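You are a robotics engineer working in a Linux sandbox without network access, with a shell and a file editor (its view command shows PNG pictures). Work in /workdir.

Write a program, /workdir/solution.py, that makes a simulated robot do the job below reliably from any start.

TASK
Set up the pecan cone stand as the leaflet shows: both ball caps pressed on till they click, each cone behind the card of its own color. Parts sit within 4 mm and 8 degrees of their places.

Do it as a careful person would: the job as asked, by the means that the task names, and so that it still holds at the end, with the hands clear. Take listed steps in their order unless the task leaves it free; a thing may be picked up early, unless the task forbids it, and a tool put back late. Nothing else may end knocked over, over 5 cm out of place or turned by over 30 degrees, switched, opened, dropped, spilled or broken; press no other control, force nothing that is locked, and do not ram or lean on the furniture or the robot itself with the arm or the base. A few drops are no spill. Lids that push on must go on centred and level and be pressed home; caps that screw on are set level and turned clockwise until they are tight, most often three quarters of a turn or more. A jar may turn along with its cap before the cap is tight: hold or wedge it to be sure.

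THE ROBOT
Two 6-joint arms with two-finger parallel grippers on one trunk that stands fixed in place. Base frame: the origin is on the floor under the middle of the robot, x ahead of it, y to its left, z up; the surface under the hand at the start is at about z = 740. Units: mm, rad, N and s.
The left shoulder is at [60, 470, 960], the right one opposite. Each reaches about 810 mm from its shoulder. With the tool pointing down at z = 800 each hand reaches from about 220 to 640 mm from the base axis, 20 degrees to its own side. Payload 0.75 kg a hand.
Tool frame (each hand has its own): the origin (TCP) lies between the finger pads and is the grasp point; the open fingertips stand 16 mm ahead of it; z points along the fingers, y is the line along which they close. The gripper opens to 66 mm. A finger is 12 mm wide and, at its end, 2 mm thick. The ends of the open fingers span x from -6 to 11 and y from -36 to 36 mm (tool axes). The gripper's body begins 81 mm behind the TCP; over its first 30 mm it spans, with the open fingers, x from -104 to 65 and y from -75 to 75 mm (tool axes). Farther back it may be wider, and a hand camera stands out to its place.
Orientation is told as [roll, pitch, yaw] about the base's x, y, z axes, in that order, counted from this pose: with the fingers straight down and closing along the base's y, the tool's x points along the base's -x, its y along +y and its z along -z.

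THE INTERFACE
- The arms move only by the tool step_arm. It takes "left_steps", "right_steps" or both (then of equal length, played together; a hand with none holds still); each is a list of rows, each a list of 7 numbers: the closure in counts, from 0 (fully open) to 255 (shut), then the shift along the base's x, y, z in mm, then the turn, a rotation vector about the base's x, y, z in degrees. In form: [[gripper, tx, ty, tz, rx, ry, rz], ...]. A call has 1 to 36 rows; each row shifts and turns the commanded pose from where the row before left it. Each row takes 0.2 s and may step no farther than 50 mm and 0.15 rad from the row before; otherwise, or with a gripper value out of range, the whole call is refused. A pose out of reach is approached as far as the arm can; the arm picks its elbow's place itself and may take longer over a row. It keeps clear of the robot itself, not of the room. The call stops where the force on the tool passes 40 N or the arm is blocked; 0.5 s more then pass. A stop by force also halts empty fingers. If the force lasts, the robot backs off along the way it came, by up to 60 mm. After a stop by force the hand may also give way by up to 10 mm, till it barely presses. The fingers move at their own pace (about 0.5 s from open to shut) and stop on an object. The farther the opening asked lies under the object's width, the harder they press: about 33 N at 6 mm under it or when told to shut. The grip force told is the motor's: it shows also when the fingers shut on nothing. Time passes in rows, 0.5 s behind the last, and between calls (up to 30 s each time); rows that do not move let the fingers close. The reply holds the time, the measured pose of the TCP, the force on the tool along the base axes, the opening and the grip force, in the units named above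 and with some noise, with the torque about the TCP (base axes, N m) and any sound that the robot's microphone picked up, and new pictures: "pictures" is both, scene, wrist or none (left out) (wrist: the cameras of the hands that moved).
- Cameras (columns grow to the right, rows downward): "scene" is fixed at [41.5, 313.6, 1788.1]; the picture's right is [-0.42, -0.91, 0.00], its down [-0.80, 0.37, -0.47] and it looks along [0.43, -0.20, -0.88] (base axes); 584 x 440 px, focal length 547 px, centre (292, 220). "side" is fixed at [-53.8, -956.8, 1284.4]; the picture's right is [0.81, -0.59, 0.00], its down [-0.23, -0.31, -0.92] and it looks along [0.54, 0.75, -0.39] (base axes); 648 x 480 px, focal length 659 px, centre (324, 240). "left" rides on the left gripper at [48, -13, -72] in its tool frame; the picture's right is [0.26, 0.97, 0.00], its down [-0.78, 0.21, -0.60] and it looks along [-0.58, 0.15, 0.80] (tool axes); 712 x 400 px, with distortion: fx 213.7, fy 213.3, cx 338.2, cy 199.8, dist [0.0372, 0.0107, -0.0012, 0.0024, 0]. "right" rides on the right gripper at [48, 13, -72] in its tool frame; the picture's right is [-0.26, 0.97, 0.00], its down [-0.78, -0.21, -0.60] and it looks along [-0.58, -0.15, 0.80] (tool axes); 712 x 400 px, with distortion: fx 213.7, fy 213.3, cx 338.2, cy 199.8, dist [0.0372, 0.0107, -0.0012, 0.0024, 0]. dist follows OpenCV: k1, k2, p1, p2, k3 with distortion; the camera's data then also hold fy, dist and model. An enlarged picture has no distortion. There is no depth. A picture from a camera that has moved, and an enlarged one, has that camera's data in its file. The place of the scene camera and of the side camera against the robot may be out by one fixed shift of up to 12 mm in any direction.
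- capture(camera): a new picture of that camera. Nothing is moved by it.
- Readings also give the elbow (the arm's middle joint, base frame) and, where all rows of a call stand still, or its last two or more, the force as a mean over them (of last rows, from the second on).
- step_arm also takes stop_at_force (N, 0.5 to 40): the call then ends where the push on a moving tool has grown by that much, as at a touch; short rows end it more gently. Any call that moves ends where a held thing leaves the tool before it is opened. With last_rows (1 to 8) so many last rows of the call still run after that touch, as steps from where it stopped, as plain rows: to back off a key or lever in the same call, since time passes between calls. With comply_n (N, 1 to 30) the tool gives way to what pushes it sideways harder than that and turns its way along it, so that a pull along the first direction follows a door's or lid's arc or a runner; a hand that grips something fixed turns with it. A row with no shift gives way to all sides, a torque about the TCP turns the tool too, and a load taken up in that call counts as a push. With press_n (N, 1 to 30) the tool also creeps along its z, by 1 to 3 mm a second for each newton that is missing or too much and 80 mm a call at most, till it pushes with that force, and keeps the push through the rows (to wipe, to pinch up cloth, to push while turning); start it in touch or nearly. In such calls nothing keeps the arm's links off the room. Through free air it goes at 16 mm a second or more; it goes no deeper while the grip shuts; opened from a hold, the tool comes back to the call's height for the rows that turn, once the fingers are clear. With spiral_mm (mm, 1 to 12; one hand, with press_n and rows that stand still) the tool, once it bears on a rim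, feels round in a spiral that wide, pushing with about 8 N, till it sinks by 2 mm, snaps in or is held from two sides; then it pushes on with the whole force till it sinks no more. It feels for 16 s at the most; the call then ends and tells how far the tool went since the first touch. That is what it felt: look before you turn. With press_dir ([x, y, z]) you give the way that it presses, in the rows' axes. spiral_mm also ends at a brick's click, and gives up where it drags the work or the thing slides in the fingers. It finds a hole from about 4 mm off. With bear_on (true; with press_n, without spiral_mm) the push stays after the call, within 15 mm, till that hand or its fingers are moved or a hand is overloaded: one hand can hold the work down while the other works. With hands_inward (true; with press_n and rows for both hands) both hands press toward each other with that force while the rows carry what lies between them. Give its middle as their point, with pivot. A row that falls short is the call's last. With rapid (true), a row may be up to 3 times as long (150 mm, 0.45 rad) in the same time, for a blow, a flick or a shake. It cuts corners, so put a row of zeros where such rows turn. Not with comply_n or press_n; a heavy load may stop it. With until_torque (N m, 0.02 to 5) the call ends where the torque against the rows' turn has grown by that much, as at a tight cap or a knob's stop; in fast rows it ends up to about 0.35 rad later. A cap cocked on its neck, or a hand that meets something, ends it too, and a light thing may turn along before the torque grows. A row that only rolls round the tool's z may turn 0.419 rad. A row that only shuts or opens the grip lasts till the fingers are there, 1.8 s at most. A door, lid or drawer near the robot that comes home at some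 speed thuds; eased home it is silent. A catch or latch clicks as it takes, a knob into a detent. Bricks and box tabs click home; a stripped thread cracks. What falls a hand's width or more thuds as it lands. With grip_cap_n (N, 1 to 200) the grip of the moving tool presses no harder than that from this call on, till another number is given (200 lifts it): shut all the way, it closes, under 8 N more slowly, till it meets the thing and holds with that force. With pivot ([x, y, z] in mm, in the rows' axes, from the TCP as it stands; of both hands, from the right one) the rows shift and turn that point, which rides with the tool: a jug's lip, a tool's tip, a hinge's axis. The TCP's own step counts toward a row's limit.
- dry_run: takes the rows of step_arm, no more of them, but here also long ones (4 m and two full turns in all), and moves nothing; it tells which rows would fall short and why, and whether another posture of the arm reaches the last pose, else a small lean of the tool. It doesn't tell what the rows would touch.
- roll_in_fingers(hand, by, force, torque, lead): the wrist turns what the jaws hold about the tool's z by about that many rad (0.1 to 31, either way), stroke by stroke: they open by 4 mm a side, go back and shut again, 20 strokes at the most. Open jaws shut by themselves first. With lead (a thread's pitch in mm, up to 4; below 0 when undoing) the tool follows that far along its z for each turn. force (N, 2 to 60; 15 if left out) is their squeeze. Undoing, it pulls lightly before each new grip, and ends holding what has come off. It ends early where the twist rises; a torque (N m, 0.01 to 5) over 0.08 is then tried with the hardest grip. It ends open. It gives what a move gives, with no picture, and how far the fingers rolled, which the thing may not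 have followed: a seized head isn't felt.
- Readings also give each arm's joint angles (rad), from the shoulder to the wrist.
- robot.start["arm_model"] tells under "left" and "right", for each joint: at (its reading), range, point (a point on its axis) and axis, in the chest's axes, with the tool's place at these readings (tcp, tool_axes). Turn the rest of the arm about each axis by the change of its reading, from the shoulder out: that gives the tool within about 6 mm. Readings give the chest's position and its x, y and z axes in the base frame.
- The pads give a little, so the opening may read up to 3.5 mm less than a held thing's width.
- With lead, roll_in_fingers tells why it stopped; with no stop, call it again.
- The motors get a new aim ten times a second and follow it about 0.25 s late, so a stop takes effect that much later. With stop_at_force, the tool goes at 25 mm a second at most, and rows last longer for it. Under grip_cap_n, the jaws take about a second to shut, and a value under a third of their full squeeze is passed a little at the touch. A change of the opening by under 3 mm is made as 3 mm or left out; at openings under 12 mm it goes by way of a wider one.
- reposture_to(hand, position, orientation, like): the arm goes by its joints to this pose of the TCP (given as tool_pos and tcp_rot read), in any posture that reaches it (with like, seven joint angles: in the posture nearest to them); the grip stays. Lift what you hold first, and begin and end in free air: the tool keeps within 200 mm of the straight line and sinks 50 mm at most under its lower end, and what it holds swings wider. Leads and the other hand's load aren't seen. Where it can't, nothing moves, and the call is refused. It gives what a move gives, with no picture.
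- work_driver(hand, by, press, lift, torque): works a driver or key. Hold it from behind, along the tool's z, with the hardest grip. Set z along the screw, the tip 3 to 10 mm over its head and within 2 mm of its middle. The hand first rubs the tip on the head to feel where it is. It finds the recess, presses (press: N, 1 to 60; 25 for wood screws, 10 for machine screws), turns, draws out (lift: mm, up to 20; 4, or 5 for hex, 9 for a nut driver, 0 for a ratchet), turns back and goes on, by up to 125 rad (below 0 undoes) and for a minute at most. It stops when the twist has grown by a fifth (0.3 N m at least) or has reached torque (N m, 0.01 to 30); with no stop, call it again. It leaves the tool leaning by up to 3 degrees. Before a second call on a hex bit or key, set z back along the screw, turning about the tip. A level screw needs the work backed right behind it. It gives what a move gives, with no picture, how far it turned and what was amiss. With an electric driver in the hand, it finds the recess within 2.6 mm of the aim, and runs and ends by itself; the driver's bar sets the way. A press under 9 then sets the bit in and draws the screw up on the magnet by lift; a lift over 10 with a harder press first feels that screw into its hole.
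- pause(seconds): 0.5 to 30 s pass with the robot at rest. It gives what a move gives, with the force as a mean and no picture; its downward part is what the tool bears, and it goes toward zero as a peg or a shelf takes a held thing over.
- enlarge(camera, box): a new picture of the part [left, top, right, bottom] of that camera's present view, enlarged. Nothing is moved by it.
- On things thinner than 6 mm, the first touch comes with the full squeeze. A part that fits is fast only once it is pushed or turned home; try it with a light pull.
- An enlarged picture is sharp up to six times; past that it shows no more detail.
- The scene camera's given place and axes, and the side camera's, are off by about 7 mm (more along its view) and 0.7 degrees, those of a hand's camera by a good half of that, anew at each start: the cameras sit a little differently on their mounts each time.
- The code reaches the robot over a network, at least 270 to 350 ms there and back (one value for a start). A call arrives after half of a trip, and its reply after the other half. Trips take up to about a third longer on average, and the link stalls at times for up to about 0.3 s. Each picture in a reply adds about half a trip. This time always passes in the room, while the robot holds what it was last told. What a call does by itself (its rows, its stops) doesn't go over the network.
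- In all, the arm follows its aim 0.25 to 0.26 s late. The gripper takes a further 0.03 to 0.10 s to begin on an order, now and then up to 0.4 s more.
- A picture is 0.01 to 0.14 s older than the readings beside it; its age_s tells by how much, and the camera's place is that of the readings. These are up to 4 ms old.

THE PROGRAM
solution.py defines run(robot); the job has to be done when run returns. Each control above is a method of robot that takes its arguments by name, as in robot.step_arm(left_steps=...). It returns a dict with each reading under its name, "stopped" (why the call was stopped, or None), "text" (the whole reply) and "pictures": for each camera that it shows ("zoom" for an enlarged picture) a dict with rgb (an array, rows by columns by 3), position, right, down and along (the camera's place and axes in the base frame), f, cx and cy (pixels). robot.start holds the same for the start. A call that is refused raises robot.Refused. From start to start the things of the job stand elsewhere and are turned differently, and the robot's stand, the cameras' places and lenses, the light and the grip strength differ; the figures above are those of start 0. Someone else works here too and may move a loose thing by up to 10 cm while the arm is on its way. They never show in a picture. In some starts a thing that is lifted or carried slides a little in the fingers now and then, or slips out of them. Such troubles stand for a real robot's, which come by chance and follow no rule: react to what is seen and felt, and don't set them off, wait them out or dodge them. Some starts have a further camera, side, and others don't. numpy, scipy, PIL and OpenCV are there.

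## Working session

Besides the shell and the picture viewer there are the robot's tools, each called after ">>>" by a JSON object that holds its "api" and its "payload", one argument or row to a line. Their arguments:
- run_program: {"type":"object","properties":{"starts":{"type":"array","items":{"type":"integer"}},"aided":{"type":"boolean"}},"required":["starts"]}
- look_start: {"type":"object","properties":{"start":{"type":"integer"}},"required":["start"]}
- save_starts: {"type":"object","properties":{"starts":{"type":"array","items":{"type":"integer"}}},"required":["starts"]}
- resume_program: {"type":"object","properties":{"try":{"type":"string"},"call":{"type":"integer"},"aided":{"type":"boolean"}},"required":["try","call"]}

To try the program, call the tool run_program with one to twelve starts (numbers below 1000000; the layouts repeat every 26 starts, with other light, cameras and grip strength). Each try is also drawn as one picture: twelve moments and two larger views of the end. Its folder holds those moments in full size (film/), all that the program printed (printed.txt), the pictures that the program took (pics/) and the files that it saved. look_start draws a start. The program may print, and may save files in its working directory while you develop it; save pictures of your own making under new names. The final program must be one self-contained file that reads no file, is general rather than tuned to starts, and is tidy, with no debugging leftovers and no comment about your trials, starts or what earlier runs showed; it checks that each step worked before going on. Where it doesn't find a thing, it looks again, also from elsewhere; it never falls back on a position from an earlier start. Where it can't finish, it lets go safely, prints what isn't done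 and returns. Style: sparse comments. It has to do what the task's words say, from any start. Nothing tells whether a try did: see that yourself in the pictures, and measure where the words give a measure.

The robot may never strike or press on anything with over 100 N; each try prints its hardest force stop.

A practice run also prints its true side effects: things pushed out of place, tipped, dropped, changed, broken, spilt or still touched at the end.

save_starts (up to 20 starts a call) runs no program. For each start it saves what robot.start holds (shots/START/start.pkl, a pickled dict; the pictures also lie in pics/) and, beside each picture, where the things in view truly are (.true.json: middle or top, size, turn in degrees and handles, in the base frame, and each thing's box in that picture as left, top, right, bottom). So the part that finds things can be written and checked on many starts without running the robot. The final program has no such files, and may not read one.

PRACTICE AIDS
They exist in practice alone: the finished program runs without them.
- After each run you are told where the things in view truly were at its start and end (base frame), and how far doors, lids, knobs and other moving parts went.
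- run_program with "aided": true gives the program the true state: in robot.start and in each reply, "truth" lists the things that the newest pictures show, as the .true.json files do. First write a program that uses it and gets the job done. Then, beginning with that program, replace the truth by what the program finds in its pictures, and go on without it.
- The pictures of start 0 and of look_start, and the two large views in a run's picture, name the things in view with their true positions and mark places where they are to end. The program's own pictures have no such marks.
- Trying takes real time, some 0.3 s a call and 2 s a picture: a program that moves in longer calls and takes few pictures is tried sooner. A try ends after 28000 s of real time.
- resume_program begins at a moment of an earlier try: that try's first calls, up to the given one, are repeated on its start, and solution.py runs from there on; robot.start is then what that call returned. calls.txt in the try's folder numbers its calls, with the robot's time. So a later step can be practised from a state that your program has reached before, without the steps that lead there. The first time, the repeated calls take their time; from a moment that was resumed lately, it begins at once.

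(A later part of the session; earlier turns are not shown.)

View /tmp/m.png

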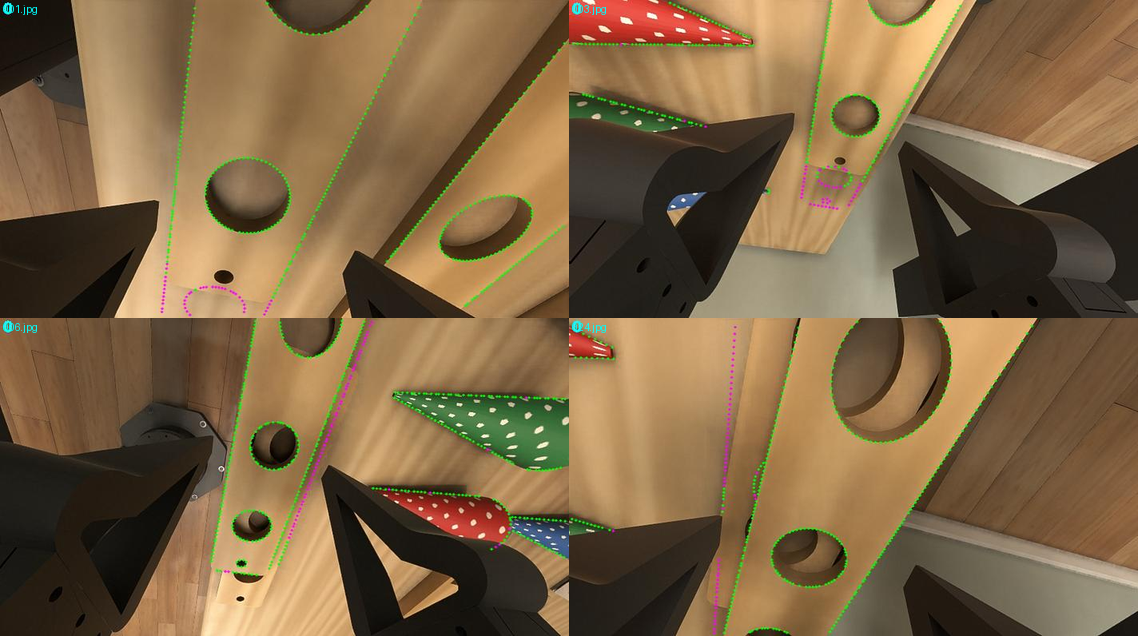

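```bash
cd /workdir; wc -l src/*.py; ls dev runs | head -150
```

```text
  107 src/a_geom.py
  155 src/b_shape.py
  127 src/c_parts.py
  386 src/d_vision.py
  258 src/e_arm.py
  162 src/f_sight.py
  220 src/g_motion.py
  250 src/h_plan.py
  159 src/i_skill.py
  179 src/j_job.py
 2003 total
dev:
__pycache__
aims.py
basic.py
cal.pkl
cal.py
cfg.py
det.py
dimfit.py
dry.py
ed.py
fake.py
fing.py
hooks.py
j.py
kin.py
lib.py
logr.py
mk.py
mkscenes.py
mkscenes2.py
models0.py
off.py
replay.py
scenes.pkl
t1.py
t2.py
t3.py
t4.py
t5.py
viz.py

runs:
002_start1
004_start0
005_start0
006_start0
007_start0
008_start0
009_start27
009_start29
009_start30
009_start33
009_start36
009_start38
010_start27
010_start30
011_start0
012_start0
013_start0
014_start0
015_start0
016_start0
017_start0
018_start0
019_start0
020_start0
020_start27
021_start0
022_start0
022_start27
022_start29
022_start30
023_start0
024_start0
```

```bash
cd /workdir; cat src/a_geom.py src/b_shape.py src/c_parts.py
```

```text
from copy import copy
from functools import cache, cached_property

import cv2
import numpy as np
from scipy.sparse import csr_array
from scipy.sparse.csgraph import dijkstra
from scipy.spatial import ConvexHull
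from scipy.spatial.transform import Rotation

# ---------------------------------------------------------------- geometry

X, Y, Z = np.eye(3)
DOWN = np.diag([-1.0, 1.0, -1.0])
rad, deg, norm = np.radians, np.degrees, np.linalg.norm


def rx(a):
    c, s = np.cos(a), np.sin(a)
    return np.array([[1, 0, 0], [0, c, -s], [0, s, c]])


def ry(a):
    c, s = np.cos(a), np.sin(a)
    return np.array([[c, 0, s], [0, 1, 0], [-s, 0, c]])


def rz(a):
    c, s = np.cos(a), np.sin(a)
    return np.array([[c, -s, 0], [s, c, 0], [0, 0, 1]])


def rot(v):
    return cv2.Rodrigues(np.asarray(v, float))[0]


def rotvec(R):
    return Rotation.from_matrix(R).as_rotvec()


def pose(R=None, p=(0, 0, 0)):
    T = np.eye(4)
    if R is not None:
        T[:3, :3] = R
    T[:3, 3] = p
    return T


def at(x=0.0, y=0.0, z=0.0, yaw=0.0):
    return pose(rz(yaw), (x, y, z))


def raised(T, height):
    return at(z=height) @ T


def backed(T, distance):
    return T @ at(z=-distance)


def inv(T):
    return pose(T[:3, :3].T, -T[:3, :3].T @ T[:3, 3])


def squared_up(T):
    U, _, V = np.linalg.svd(T[:3, :3])
    return pose(U @ V, T[:3, 3])


def apply(T, P):
    return np.asarray(P) @ T[:3, :3].T + T[:3, 3]


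def unit(v):
    return v / np.maximum(norm(v, axis=-1, keepdims=True), 1e-12)


def wrap(a):
    return (a + np.pi) % (2 * np.pi) - np.pi


def yaw_of(T):
    return np.arctan2(T[1, 0] - T[0, 1], T[0, 0] + T[1, 1])


def tilt_of(T):
    return np.arccos(np.clip(T[2, 2], -1, 1))


def twist(xi, pivot):
    """The motion that turns by xi[3:] about pivot and shifts by xi[:3]."""
    R = rot(xi[3:])
    return pose(R, pivot + xi[:3] - R @ pivot)


def untwist(M, pivot):
    return np.r_[apply(M, pivot) - pivot, rotvec(M[:3, :3])]


def between(A, B, t):
    R = rot(t * rotvec(B[:3, :3] @ A[:3, :3].T)) @ A[:3, :3]
    return pose(R, A[:3, 3] + t * (B[:3, 3] - A[:3, 3]))


def turn_onto(a, b):
    axis = np.cross(a, b)
    return rot(unit(axis) * np.arctan2(norm(axis), a @ b))


# ---------------------------------------------------------------- shapes

class Shape:
    """A rigid thing: sampled edges for the cameras, convex solids for hiding and collisions."""

    def __init__(self):
        # edge columns: point, tangent, normal of face one and of face two, spacing, face one is brighter
        self.edges = np.zeros((0, 14))
        # outline columns: point on the axis, radius, slope, spacing
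        self.outlines = np.zeros((0, 6))
        self.balls, self.solids, self.corners = [], [], []

    def add(self, P, t, n1, n2, gap, bright):
        rows = np.zeros((len(P), 14))
        rows[:, 0:3], rows[:, 3:6], rows[:, 6:9], rows[:, 9:12] = P, t, n1, n2
        rows[:, 12], rows[:, 13] = gap, bright
        self.edges = np.vstack([self.edges, rows])

    def line(self, a, b, n1, n2, bright=False, gap=1.5):
        a, b = np.array(a, float), np.array(b, float)
        n = max(1, round(norm(b - a) / gap - 0.1))
        self.add(a + np.outer((np.arange(n) + 0.5) / n, b - a), unit(b - a), n1, n2, gap, bright)

    def ring(self, centre, r, wall, face=Z, bright=False):
        n = max(16, round(r * 4 / 8) * 8)
        a = (np.arange(n) + 0.5) * 2 * np.pi / n
        out = np.c_[np.cos(a), np.sin(a), 0 * a]
        self.add(centre + r * out, np.cross(Z, out), face, wall * out, 2 * np.pi * r / n, bright)

    def rim(self, x, y, z, dx, dy, wall, corner=0.0):
        """The edges of a level rectangle; its walls face out (1) or in (-1)."""
        for n, t, half, length in ((X, Y, dx, dy), (-X, Y, dx, dy), (Y, X, dy, dx), (-Y, X, dy, dx)):
            mid = np.array([x, y, z]) + n * half / 2
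            if length > 5:
                reach = t * (length / 2 - corner)
                self.line(mid - reach, mid + reach, Z, wall * n, True)

    def prism(self, outline, thick, frame):
        """The edges of a counter-clockwise outline drawn out along the z of frame."""
        P = np.c_[outline, np.zeros(len(outline))] @ frame.T
        ez = frame[:, 2]
        sides = np.cross(unit(np.roll(P, -1, 0) - P), ez)
        for i, (a, b) in enumerate(zip(P, np.roll(P, -1, 0))):
            for s in (1, -1):
                self.line(a + s * ez * thick / 2, b + s * ez * thick / 2, sides[i], s * ez)
            if thick > 5:
                self.line(a - ez * thick / 2, a + ez * thick / 2, sides[i], sides[i - 1])

    def solid(self, points):
        points = np.array(points, float)
        self.solids.append(np.unique(ConvexHull(points).equations.round(5), axis=0))
        self.corners.append(points)

    def box(self, xs, ys, zs):
        self.solid([(x, y, z) for x in xs for y in ys for z in zs])

    def turned(self, x, y, z0, r0, z1, r1, drawn=True):
        """An upright cylinder or cone."""
        n = round((z1 - z0) / 1.5 - 0.1)
        t = (np.arange(n) + 0.5) / n
        one = np.ones(n)
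        rows = np.c_[x * one, y * one, z0 + t * (z1 - z0), r0 + t * (r1 - r0), one * (r1 - r0) / (z1 - z0), 1.5 * one]
        if drawn:
            self.outlines = np.vstack([self.outlines, rows])
        a = np.arange(10) * np.pi / 5
        self.solid([(x + r * np.cos(b), y + r * np.sin(b), z) for z, r in ((z0, r0), (z1, r1)) for b in a])

    def peg(self, x, y, z0, z1):
        self.turned(x, y, z0, 4.0, z1 - 2, 4.0)
        self.ring(np.array([x, y, z1]), 2.4, 1)

    def seen_from(self, eye):
        """Edge points facing eye: points, tangents, directions into face one, spacings, polarities."""
        E = self.edges
        ray = unit(eye - E[:, :3])
        one, two = (ray * E[:, 6:9]).sum(1), (ray * E[:, 9:12]).sum(1)
        into = np.cross(E[:, 3:6], E[:, 6:9])
        into *= -np.sign((into * E[:, 9:12]).sum(1))[:, None]
        keep = (np.maximum(one, two) > 0.05) & (np.minimum(abs(one), abs(two) + E[:, 13]) > 0.04)
        parts = [np.c_[E[:, :6], into, E[:, 12], E[:, 13] * (one > 0.1)][keep]]
        O = self.outlines
        if len(O):
            d = eye - O[:, :3]
            cos = (O[:, 3] + O[:, 4] * d[:, 2]) / np.maximum(np.hypot(d[:, 0], d[:, 1]), 1e-6)
            for s in (1, -1):
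                a = np.arctan2(d[:, 1], d[:, 0]) + s * np.arccos(np.clip(cos, -1, 1))
                out = np.c_[np.cos(a), np.sin(a), 0 * a]
                rows = np.c_[O[:, :3] + out * O[:, 3:4], unit(Z + out * O[:, 4:5]), -out, O[:, 5], 0 * a]
                parts.append(rows[abs(cos) < 0.9])
        for centre, r in self.balls:
            d = norm(eye - centre)
            w = (eye - centre) / d
            u = unit(np.cross(w, X + 0.31 * Y))
            a = np.arange(48)[:, None] * np.pi / 24
            out = np.cos(a) * u + np.sin(a) * np.cross(w, u)
            P = centre + w * r * r / d + out * r * np.sqrt(max(1 - (r / d) ** 2, 0))
            parts.append(np.c_[P, np.cross(w, out), -out, np.full(48, r * np.pi / 24), np.zeros(48)])
        return np.vstack(parts)

    def bound(self, pitch=5.0):
        P = np.vstack(self.corners)
        self.middle = (P.min(0) + P.max(0)) / 2
        self.radius = norm(P - self.middle, axis=1).max()
        self.box_half = np.ptp(P, axis=0) / 2
        self.wires = np.unique(np.vstack([hull_wires(c, pitch) for c in self.corners]).round(2), axis=0)
        return self


def hull_wires(corners, pitch):
    """Points along the edges of a convex solid."""
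    hull = ConvexHull(corners)
    points = [corners]
    for face, plane, neighbours in zip(hull.simplices, hull.equations, hull.neighbors):
        for k, other in enumerate(neighbours):
            a, b = corners[np.sort(np.delete(face, k))]
            if plane[:3] @ hull.equations[other, :3] < 0.999:
                points.append(np.linspace(a, b, int(norm(b - a) / pitch) + 2))
    return np.vstack(points)


def depth_in(shape, P):
    """How far the points lie inside the shape; below zero outside."""
    return np.max([-(P @ S[:, :3].T + S[:, 3]).max(1) for S in shape.solids], axis=0)


def hides(shape, eye, P, grow):
    """Which points the shape hides from eye, all in its own frame."""
    d = P - eye
    along = np.clip(d @ (shape.middle - eye) / (d * d).sum(1), 0, 1)
    near = np.flatnonzero(norm(eye + d * along[:, None] - shape.middle, axis=1) < shape.radius + max(grow, 0))
    hidden = np.zeros(len(P), bool)
    if len(near):
        d = d[near]
        end = 1 - 1.0 / norm(d, axis=1)
        for S in shape.solids:
            rate = d @ S[:, :3].T + 1e-9
            t = (grow - S[:, :3] @ eye - S[:, 3]) / rate
            enter = np.where(rate < 0, t, 0).max(1)
            leave = np.where(rate > 0, t, 1).min(1)
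            hidden[near] |= (enter < np.minimum(leave, end)) & (enter > 0)
    return hidden


def gap(a, b, limit):
    """About the least distance between two things, up to limit; below zero where they overlap."""
    if norm(a.middle - b.middle) > a.shape.radius + b.shape.radius + limit:
        return limit
    for one, other in ((a, b), (b, a)):
        P = apply(inv(other.T) @ one.T, one.shape.wires)
        P = P[(abs(P - other.shape.middle) < other.shape.box_half + max(limit, 0)).all(1)]
        if len(P):
            limit = min(limit, -depth_in(other.shape, P).max())
    return limit


# ---------------------------------------------------------------- the kit

TABLE = 740.0
COLOURS = {"red": -68.0, "green": 0.0, "blue": 68.0}
END, FRONT, BACK = 112.0, -22.0, 50.0
CONE_SLOPE = np.arctan2(24.0 - 1.3, 112.8)


def base_shape():
    s = Shape()
    s.rim(0, 0, 16, 256, 172, 1, 7)
    s.box((-128, 128), (-86, 86), (0, 16))
    for u in (-END, END):
        s.rim(u, 14, 16, 11.2, 129.4, -1)
    for u in COLOURS.values():
        s.rim(u, -72, 16, 57.2, 3, -1)
    return s


def shelf_shape():
    s = Shape()
    s.rim(0, 0, 10, 250, 54, 1, 6)
    s.box((-125, 125), (-27, 27), (0, 10))
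    for u, r in ((-END, 4.6), (-68, 16), (0, 16), (68, 16), (END, 4.6)):
        s.ring(np.array([u, 0, 10]), r, -1, Z, True)
    return s


def board_shape():
    s = Shape()
    s.prism([(-64, 0), (64, 0), (64, 110), (6, 110), (6, 82), (-64, 82)], 10, np.array([Y, Z, X]).T)
    s.box((-5, 5), (-64, 64), (0, 82))
    s.box((-5, 5), (6, 64), (0, 110))
    s.peg(0, -36, 82, 104)
    s.peg(0, 36, 110, 132)
    return s


def post_shape():
    s = Shape()
    s.turned(0, 0, 0, 9, 70, 9)
    s.ring(np.array([0, 0, 70.7]), 8.7, 1)
    s.ring(np.array([0, 0, 0.3]), 8.7, 1, -Z)
    s.peg(0, 0, 71, 85)
    return s


def plate_shape(length, thick, height):
    s = Shape()
    x = length / 2
    s.prism([(-x, 0), (x, 0), (x, height), (-x, height)], thick, np.array([X, Z, -Y]).T)
    s.box((-x, x), (-thick / 2, thick / 2), (0, height))
    return s


def cone_shape():
    s = Shape()
    s.turned(0, 0, 0, 1.3, 112.8, 24.0)
    s.ring(np.array([0, 0, 112.8]), 24.0, 1)
    s.turned(0, 0, 112.8, 22, 122, 9, drawn=False)
    return s


def cap_shape():
    s = Shape()
    s.balls.append((np.array([0, 0, 10.9]), 11.8))
    s.solid(np.array([0, 0, 10.9]) + 11.8 * unit(np.delete(np.mgrid[-1:2, -1:2, -1:2].reshape(3, -1).T, 13, 0)))
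    return s


def rack_shape():
    s = Shape()
    s.rim(0, 0, 16, 230, 156, 1, 7)
    s.box((-115, 115), (-78, 78), (0, 16))
    return s


def leaflet_shape():
    s = Shape()
    up, out = rx(rad(-32)) @ Z, rx(rad(-32)) @ -Y
    corners = [np.array([x, 0, 8]) + h * up for x, h in ((-210, 0), (210, 0), (210, 297), (-210, 297))]
    for a, b in zip(corners, np.roll(corners, -1, 0)):
        s.line(a, b, out, unit(np.cross(b - a, out)))
    s.solid(corners + [(x, 160, 0) for x in (-210, 210)])
    return s


SHAPES = {kind: shape.bound() for kind, shape in {
    "base": base_shape(), "shelf": shelf_shape(), "board": board_shape(), "post": post_shape(),
    "sign": plate_shape(250, 16, 44), "card": plate_shape(56, 2, 40), "cone": cone_shape(), "cap": cap_shape(),
    "rack": rack_shape(), "leaflet": leaflet_shape()}.items()}

# how each kind lies on the table
RESTS = {"cone": pose(ry(np.pi / 2 - CONE_SLOPE), (-60, 0, 1.3))}


class Thing:
    def __init__(self, kind, paint=None, T=None, shape=None):
        self.kind, self.paint, self.T = kind, paint, T
        self.shape = shape or SHAPES[kind]
        self.rest = RESTS.get(kind, np.eye(4))
        self.period = {"cap": 1, "post": 1, "shelf": 180, "sign": 180}.get(kind, 360)
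        # what it sits on or in, its place there, and the spread of its pose about that place and a pivot
        self.on, self.seat, self.play, self.pivot = None, None, None, self.shape.middle
        self.blur, self.margin = 0.2, 0.0

    def __str__(self):
        return f"{self.paint} {self.kind}" if self.kind in ("cone", "card") else self.kind

    def sit(self, on, seat, play, pivot=(0, 0, 0)):
        self.on, self.seat, self.play, self.pivot = on, seat, play, np.array(pivot, float)

    @property
    def middle(self):
        return apply(self.T, self.shape.middle)


def stocked_rack():
    rack = Thing("rack", T=np.eye(4))
    parts = [Thing("board", "white", at(x, 0, 6)) for x in (-92, -42)]
    parts += [Thing("post", "white", at(8, y, 6)) for y in (-42, 42)]
    parts += [Thing("card", paint, at(72, y, 6)) for paint, y in (("blue", -44), ("red", 4), ("green", 52))]
    for part in parts:
        part.sit(rack, part.T, sliding(0.5, 0.4))
    return [rack] + parts
```

```bash
cd /workdir; cat src/d_vision.py
```

```text
# ---------------------------------------------------------------- vision

BINS = 16


def tone(rgb):
    """Brightness and two hues, on scales that don't depend on the light."""
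    L = np.log(rgb + 25)
    return np.stack([L.mean(-1), 1.6 * (L[..., 0] - L[..., 1]), 1.6 * (L[..., 2] - L[..., 1])], -1)


def edge_distances(img):
    """For each direction of brightening, then for either sense, the distance to such an edge in half pixels."""
    F = cv2.GaussianBlur(tone(img), (0, 0), 0.8)
    F = F - 0.7 * cv2.GaussianBlur(F, (0, 0), 4)
    gx, gy = (cv2.Sobel(F, cv2.CV_32F, *d, scale=1 / 8) for d in ((1, 0), (0, 1)))
    a = 0.5 * np.arctan2(2 * (gx * gy).sum(-1), (gx * gx - gy * gy).sum(-1))
    g = gx * np.cos(a)[..., None] + gy * np.sin(a)[..., None]
    a = a + np.pi * (g[..., 0] < 0)
    size = norm(g, axis=-1)
    low = max(0.008, 2.2 * np.median(size))
    dx, dy = (np.clip(size * f(a) * 10000, -3e4, 3e4).astype(np.int16) for f in (np.cos, np.sin))
    found = cv2.Canny(dx, dy, low * 10000, low * 16000, L2gradient=True) > 0
    rows, cols = np.nonzero(found)
    a = a[found]
    maps = np.empty((BINS + BINS // 2,) + found.shape, np.uint8)
    for k in range(BINS):
        mask = np.ones(found.shape, np.uint8)
        hit = abs(wrap(a - k * 2 * np.pi / BINS)) < rad(21)
        mask[rows[hit], cols[hit]] = 0
        maps[k] = np.minimum(2 * cv2.distanceTransform(mask, cv2.DIST_L2, 3) + 0.5, 255)
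    maps[BINS:] = np.minimum(maps[:BINS // 2], maps[BINS // 2:BINS])
    return maps


class Lens:
    """A camera without distortion at the pose T; screens are what stands in its way."""

    def __init__(self, T, f, c, w, h, screens=()):
        self.T, self.f, self.c, self.w, self.h, self.screens = T, f, np.array(c, float), w, h, list(screens)

    @property
    def eye(self):
        return self.T[:3, 3]

    def project(self, P):
        Q = (P - self.eye) @ self.T[:3, :3]
        depth = np.maximum(Q[..., 2:], 1e-3)
        return self.c + self.f * Q[..., :2] / depth, depth[..., 0]

    def inside(self, uv, margin=3):
        return (uv > margin).all(-1) & (uv < np.array([self.w, self.h]) - 1 - margin).all(-1)

    def slopes(self, P):
        """How the pixels of points move as the points do."""
        Q = (P - self.eye) @ self.T[:3, :3]
        R = self.T[:3, :3].T
        return (R[None, :2] - (Q[:, :2] / Q[:, 2:])[:, :, None] * R[2]) * (self.f / Q[:, 2])[:, None, None]


class View(Lens):
    """An enlarged picture of a camera."""

    def __init__(self, picture, camera=None):
        self.rgb, self.camera = np.asarray(picture["rgb"]), camera
        super().__init__(camera_pose(picture), float(picture["f"]), (picture["cx"] - 0.5, picture["cy"] - 0.5),
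                         *self.rgb.shape[1::-1])
        self.smooth = cv2.GaussianBlur(self.rgb.astype(np.float32), (0, 0), 0.7)
        self.grain = float(np.median(norm(np.diff(tone(self.smooth[::5]), axis=1), axis=-1)))
        self.paints, self.doubt = {}, (2.0, 0.3)

    @cached_property
    def distances(self):
        return edge_distances(self.smooth)

    def painted(self, paint):
        if not self.paints:
            r, g, b = np.moveaxis(np.log(self.smooth + 12), -1, 0)
            light = np.percentile(g[::4, ::4], 75)
            self.paints = {"red": (r - g > 0.62) & (g - b < 0.33 * (r - g)), "green": (g - r > 0.1) & (g - b > 0.2),
                           "blue": (b - r > 0.15) & (b > g), "dark": g < light - 0.5,
                           "white": (r - b < 0.42) & (abs(r - g) < 0.25) & (g > light - 0.6)}
        return self.paints[paint]

    def pixels(self, P):
        """Rows and columns of points, and which of them lie in the picture."""
        uv = self.project(P)[0] + 0.5
        u, v = np.clip(uv[..., 0], 0, self.w - 1), np.clip(uv[..., 1], 0, self.h - 1)
        return v.astype(np.int32), u.astype(np.int32), (u == uv[..., 0]) & (v == uv[..., 1])

    def closeness(self, P, bins, width):
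        v, u, shown = self.pixels(P)
        near = (1 / (1 + (np.arange(256) / (2 * width)) ** 2)).astype(np.float32)
        return np.where(shown, near[self.distances[bins, v, u]], 0.25)

    def covered(self, things=()):
        mask = np.zeros((self.h, self.w), np.uint8)
        for thing in self.screens + list(things):
            for corners in thing.shape.corners:
                uv, depth = self.project(apply(thing.T, corners))
                if depth.min() > 3:
                    cv2.fillConvexPoly(mask, cv2.convexHull(uv.astype(np.int32)), 1)
        return mask > 0


def camera_pose(picture):
    return squared_up(pose(np.column_stack([picture[k] for k in ("right", "down", "along")]), picture["position"]))


def in_sight(eye, P, things):
    clear = np.ones(len(P), bool)
    for thing in things:
        back = inv(thing.T)
        clear &= ~hides(thing.shape, apply(back, eye), apply(back, P), thing.blur)
    return clear


class Trace:
    """The edge points of some things that a view should show; with others None, wherever they fall."""

    def __init__(self, view, things, others=(), pitch=5.0, most=400):
        rows = [np.zeros((0, 11))]
        screens = list(things) if others is None else list({id(t): t for t in (*things, *others, *view.screens)}.values())
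        for i, thing in enumerate(things):
            eye = apply(inv(thing.T), view.eye)
            E = thing.shape.seen_from(eye)
            P = apply(thing.T, E[:, :3])
            uv, depth = view.project(P)
            ahead = view.project(P + E[:, 3:6] @ thing.T[:3, :3].T * E[:, 9:10])[0]
            ok = (view.inside(uv) | (others is None)) & (depth > 15)
            walked = np.cumsum(np.minimum(norm(ahead - uv, axis=1), pitch) * ok) // pitch
            ok &= np.diff(walked, prepend=0) > 0
            E, P = E[ok], P[ok]
            if len(E):
                ok = ~hides(thing.shape, eye, E[:, :3], -0.4) & (P[:, 2] > TABLE - 3)
                ok &= in_sight(view.eye, P, [t for t in screens if t is not thing])
                rows.append(np.c_[E[ok, :9], E[ok, 10], np.full(ok.sum(), i)])
        rows = np.vstack(rows)
        if len(rows) > most:
            rows = rows[np.linspace(0, len(rows) - 1, most).astype(int)]
        self.view, self.things, self.rows = view, list(things), rows
        self.signed, self.owner = rows[:, 9] > 0, rows[:, 10].astype(int)
        self.update()

    def __len__(self):
        return len(self.rows)

    def update(self):
        T = np.array([t.T for t in self.things])[self.owner]
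        turn = lambda v: np.einsum("nij,nj->ni", T[:, :3, :3], v)
        self.P = turn(self.rows[:, :3]) + T[:, :3, 3]
        self.uv, self.depth = self.view.project(self.P)
        self.J = self.view.slopes(self.P)
        self.along = unit(np.einsum("nij,nj->ni", self.J, turn(self.rows[:, 3:6])))
        self.across = self.along[:, ::-1] * [1, -1]
        into = np.einsum("nij,nj->ni", self.J, turn(self.rows[:, 6:9]))
        self.across *= np.where((into * self.across).sum(1) < 0, -1, 1)[:, None]

    def bins(self):
        k = np.round(np.arctan2(self.across[:, 1], self.across[:, 0]) * BINS / (2 * np.pi)).astype(int)
        return np.where(self.signed, k % BINS, BINS + k % (BINS // 2))

    def motion(self, pivot):
        """Shifts across the edges, in pixels, for a twist of the things about pivot."""
        n = np.einsum("ni,nij->nj", self.across, self.J)
        return np.c_[n, np.cross(self.P - pivot, n)]

    def measure(self, reach):
        """Offsets to the edges in the picture, across each edge, and how clear these are."""
        half = int(2 * reach) + 3
        s = np.arange(-half, half + 1) * 0.5
        grid = (self.uv[:, None, None] + self.along[:, None, None] * np.array([-1.5, 0, 1.5])[None, :, None, None]
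                + self.across[:, None, None] * s[None, None, :, None]).reshape(-1, len(s), 2).astype(np.float32)
        strip = cv2.remap(self.view.smooth, grid, None, cv2.INTER_LINEAR, borderMode=cv2.BORDER_REPLICATE)
        strip = strip.reshape(len(self), 3, len(s), 3).mean(1)
        g = (strip[:, 2:] - strip[:, :-2]) / (strip.mean(1, keepdims=True) + 25)
        g = np.stack([g.mean(-1), 1.6 * (g[..., 0] - g[..., 1]), 1.6 * (g[..., 2] - g[..., 1])], -1)
        size = norm(g, axis=-1)
        size *= ~self.signed[:, None] | (g[..., 0] > 0)
        mid, left, right = size[:, 1:-1], size[:, :-2], size[:, 2:]
        peak = (mid > left) & (mid >= right) & (mid > max(0.012, 1.3 * self.view.grain))
        s = s[2:-2]
        k = np.argmax(peak * np.sqrt(np.minimum(mid, 0.1)) * np.exp(-0.5 * (s / (0.6 * reach)) ** 2), 1)
        i = np.arange(len(self))
        mid, left, right = mid[i, k], left[i, k], right[i, k]
        offset = s[k] + 0.25 * (right - left) / np.maximum(2 * mid - left - right, 1e-9) * peak[i, k]
        return offset, peak[i, k] * np.minimum(mid / 0.04, 1)

    def hits(self):
        """How well each point lies on an edge, from 0 to 1."""
        if not len(self):
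            return np.zeros(0)
        self.update()
        offset, clear = self.measure(2.5)
        return clear * np.exp(-(offset / 1.5) ** 4)


def support(traces, thing=None):
    """The share of the points that lie on an edge, a little less where they are few."""
    hits = [t.hits()[[thing in (None, t.things[i]) for i in t.owner]] for t in traces if len(t)]
    hits = np.concatenate(hits + [np.zeros(0)])
    return float(hits.sum() / (len(hits) + 4))


def spread(shift, turn, R=None):
    """The square root of a twist's covariance: mm and degrees along the axes R."""
    L = np.diag(np.r_[np.ones(3) * shift, np.ones(3) * rad(turn)])
    return L if R is None else np.kron(np.eye(2), R) @ L


def sliding(shift, turn):
    return spread((shift, shift, 0), (0, 0, turn))[:, [0, 1, 5]]


class Freedom:
    """Views or things that may move together by the twist L @ z about pivot, with z of unit spread."""

    def __init__(self, members, L, pivot, moved=np.zeros(6)):
        self.members, self.L, self.pivot = list(members), L, np.array(pivot, float)
        self.z = np.linalg.lstsq(L, moved)[0]

    def set(self, z):
        M = twist(self.L @ z, self.pivot) @ inv(twist(self.L @ self.z, self.pivot))
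        self.z = np.array(z)
        for member in self.members:
            member.T = M @ member.T

    def moves(self, trace):
        return np.array([t in self.members for t in trace.things], float)[trace.owner] - (trace.view in self.members)

    def motion(self, trace):
        moves = self.moves(trace)
        if not moves.any():
            return np.zeros((len(trace), len(self.z)))
        return moves[:, None] * trace.motion(self.pivot + (self.L @ self.z)[:3]) @ self.L


def refine(traces, freedoms, reaches=(4, 3, 2, 2)):
    """Moves the freedoms till the edges fit; gives the covariance that is left."""
    traces = [t for t in traces if len(t)]
    cuts = np.cumsum([len(f.z) for f in freedoms])
    H = np.eye(cuts[-1])
    for reach in reaches if traces else ():
        J, r, w = [], [], []
        for trace in traces:
            trace.update()
            offset, clear = trace.measure(reach)
            J.append(np.hstack([f.motion(trace) for f in freedoms]))
            r.append(offset)
            w.append(clear)
        J, r, w = np.vstack(J), np.concatenate(r), np.concatenate(w)
        z = np.concatenate([f.z for f in freedoms])
        step = np.zeros(len(z))
        for scale in (reach * 0.6, reach * 0.4, reach * 0.3):
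            weight = w / (1 + ((r - J @ step) / scale) ** 2) ** 2
            H = (J.T * weight) @ J + np.eye(len(z))
            step = np.linalg.solve(H, J.T @ (weight * r) - z)
        for f, part in zip(freedoms, np.split(z + step, cuts[:-1])):
            f.set(part)
    for trace in traces:
        trace.update()
    return np.linalg.inv(H)


def search(traces, freedom, tries=900):
    """Finds the best fit within the freedom's spread, by a swarm of guesses that narrows down."""
    traces = [t for t in traces if len(t) and freedom.moves(t).any()]
    if not traces:
        return
    total = sum(np.count_nonzero(freedom.moves(t)) for t in traces)
    now = twist(freedom.L @ freedom.z, freedom.pivot)
    sets, J = [], []
    for t in traces:
        t.update()
        pick = np.flatnonzero(freedom.moves(t))
        pick = pick[np.linspace(0, len(pick) - 1, max(1, min(len(pick), 160 * len(pick) // total))).astype(int)]
        sets.append((t.view, t.P[pick], t.bins()[pick]))
        J.append(freedom.motion(t)[pick])
    J = np.vstack(J)
    gain, axes = np.linalg.eigh(J.T @ J / len(J))
    gain = np.sqrt(np.maximum(gain, 1e-12))

    def score(zs, width):
        xi = zs @ freedom.L.T
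        R, shift = Rotation.from_rotvec(xi[:, 3:]).as_matrix(), xi[:, None, :3]
        fit = 0
        for view, P, bins in sets:
            if view in freedom.members:
                Q = apply(now, (P - freedom.pivot - shift) @ R + freedom.pivot)
            else:
                Q = (apply(inv(now), P) - freedom.pivot) @ R.transpose(0, 2, 1) + shift + freedom.pivot
            fit = fit + view.closeness(Q, bins, width).sum(1)
        return fit / len(J) - 0.004 * (zs * zs).sum(1)

    rng = np.random.default_rng(1)
    zs = np.vstack([freedom.z, freedom.z + rng.normal(size=(2 * tries, len(gain)))])
    width = max(gain.max() / 3.5, 2.0)
    while True:
        best = zs[np.argsort(-score(zs, width))[:tries // 30]]
        if width < 1.6:
            break
        jitter = rng.normal(size=(30 * len(best), len(gain))) * np.minimum(0.6 * width / gain, 0.5) @ axes.T
        zs = np.vstack([best, np.repeat(best, 30, 0) + jitter])
        width *= 0.7
    freedom.set(best[0])


def put(group, T):
    """Moves things together, so that the first comes to T."""
    M = T @ inv(group[0].T)
    for thing in group:
        thing.T = squared_up(M @ thing.T)


def paint_share(traces, thing):
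    """How much of what lies just within the thing's edges has its colour."""
    shares = [np.zeros(0)]
    for t in traces:
        if len(t) and thing in t.things:
            u, v = (t.uv + 2.5 * t.across + 0.5)[t.owner == t.things.index(thing)].astype(int).T
            shares.append(t.view.painted(thing.paint)[np.clip(v, 0, t.view.h - 1), np.clip(u, 0, t.view.w - 1)])
    shares = np.concatenate(shares)
    return float(shares.sum() / (len(shares) + 1))


def quality(traces, thing):
    """How sure it is, from 0 to 1, that the thing and those traced with it lie where they are put."""
    if thing.paint in (None, "white"):
        return support(traces)
    return support(traces) * min(1, paint_share(traces, thing) / 0.55)


def likely_places(view, group, centre, size, level, others):
    """Poses on a level at which the edges of a group of things might lie, the likeliest first."""
    root = group[0]
    step = 3 if root.shape.radius < 80 else 6
    grid = np.mgrid[-size[0]:size[0] + 1:step, -size[1]:size[1] + 1:step].transpose(1, 2, 0) + centre[:2]
    covered = view.covered(others)
    height = level + apply(root.rest, root.shape.middle)[2]
    v, u, shown = view.pixels(np.dstack([grid, np.full(grid.shape[:2], height)]))
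    if root.paint:
        shown &= cv2.blur((view.painted(root.paint) & ~covered).astype(np.float32), (5, 5))[v, u] > 0.3
    if not shown.any():
        return []
    centre = grid[shown].mean(0)
    rows, cols = (np.flatnonzero(shown.any(axis)) for axis in (1, 0))
    grid, shown = (a[rows[0]:rows[-1] + 1, cols[0]:cols[-1] + 1] for a in (grid, shown))
    width = 0.7 * step * view.f / norm(np.r_[centre, level] - view.eye)
    near = (255 / (1 + (np.arange(256) / (2 * width)) ** 2)).astype(np.uint8)[view.distances]
    near[:, covered] = 64
    K = np.array([[view.f, 0, view.c[0]], [0, view.f, view.c[1]], [0, 0, 1]]) @ view.T[:3, :3].T
    yaws = rad(np.arange(0, root.period, 5))
    fits = np.zeros((len(yaws),) + shown.shape, np.float32)
    for fit, yaw in zip(fits, yaws):
        put(group, at(*centre, level, yaw) @ root.rest)
        trace = Trace(view, group, None, pitch=3, most=70)
        for P, k in zip(trace.P + np.r_[grid[0, 0] - centre, 0] - view.eye, trace.bins()):
            fit += cv2.warpPerspective(near[k], K @ np.c_[step * Y, step * X, P], shown.shape[::-1],
                                       flags=cv2.WARP_INVERSE_MAP | cv2.INTER_NEAREST, borderValue=64)
        fit *= shown / (255 * max(len(trace), 1))
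    places = []
    while len(places) < 7 and fits.max() > 0.36:
        i, *cell = np.unravel_index(fits.argmax(), fits.shape)
        places.append(at(*grid[tuple(cell)], level, yaws[i]) @ root.rest)
        fits[(abs(wrap(yaws - yaws[i])) < 0.4)[:, None, None] & (norm(grid - grid[tuple(cell)], axis=2) < 18)] = 0
    return places


def detect(view, group, centre, size, others, level=TABLE):
    """Fits of a group of things that rests somewhere in an area, each as quality and pose."""
    root, before = group[0], view.T
    found = []
    for T in likely_places(view, group, np.array(centre, float), size, level, others):
        put(group, T)
        ray = turn_onto(Z, unit(root.middle - view.eye))
        doubt = spread((0.1, 0.1, view.doubt[0]), view.doubt[1], ray)
        freedoms = [Freedom(group, sliding(5, 4), root.middle), Freedom([view], doubt, root.middle)]
        refine([Trace(view, group, others, most=150)], freedoms, (6, 4, 3))
        trace = Trace(view, group, others, most=9999)
        refine([trace], freedoms, (3, 2))
        shown = len(trace) / max(len(Trace(view, group, None, most=9999)), 1)
        found.append((quality([trace], root) * min(1, 0.45 + shown), root.T))
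        view.T = before
    return sorted(found, key=lambda fit: -fit[0])
```

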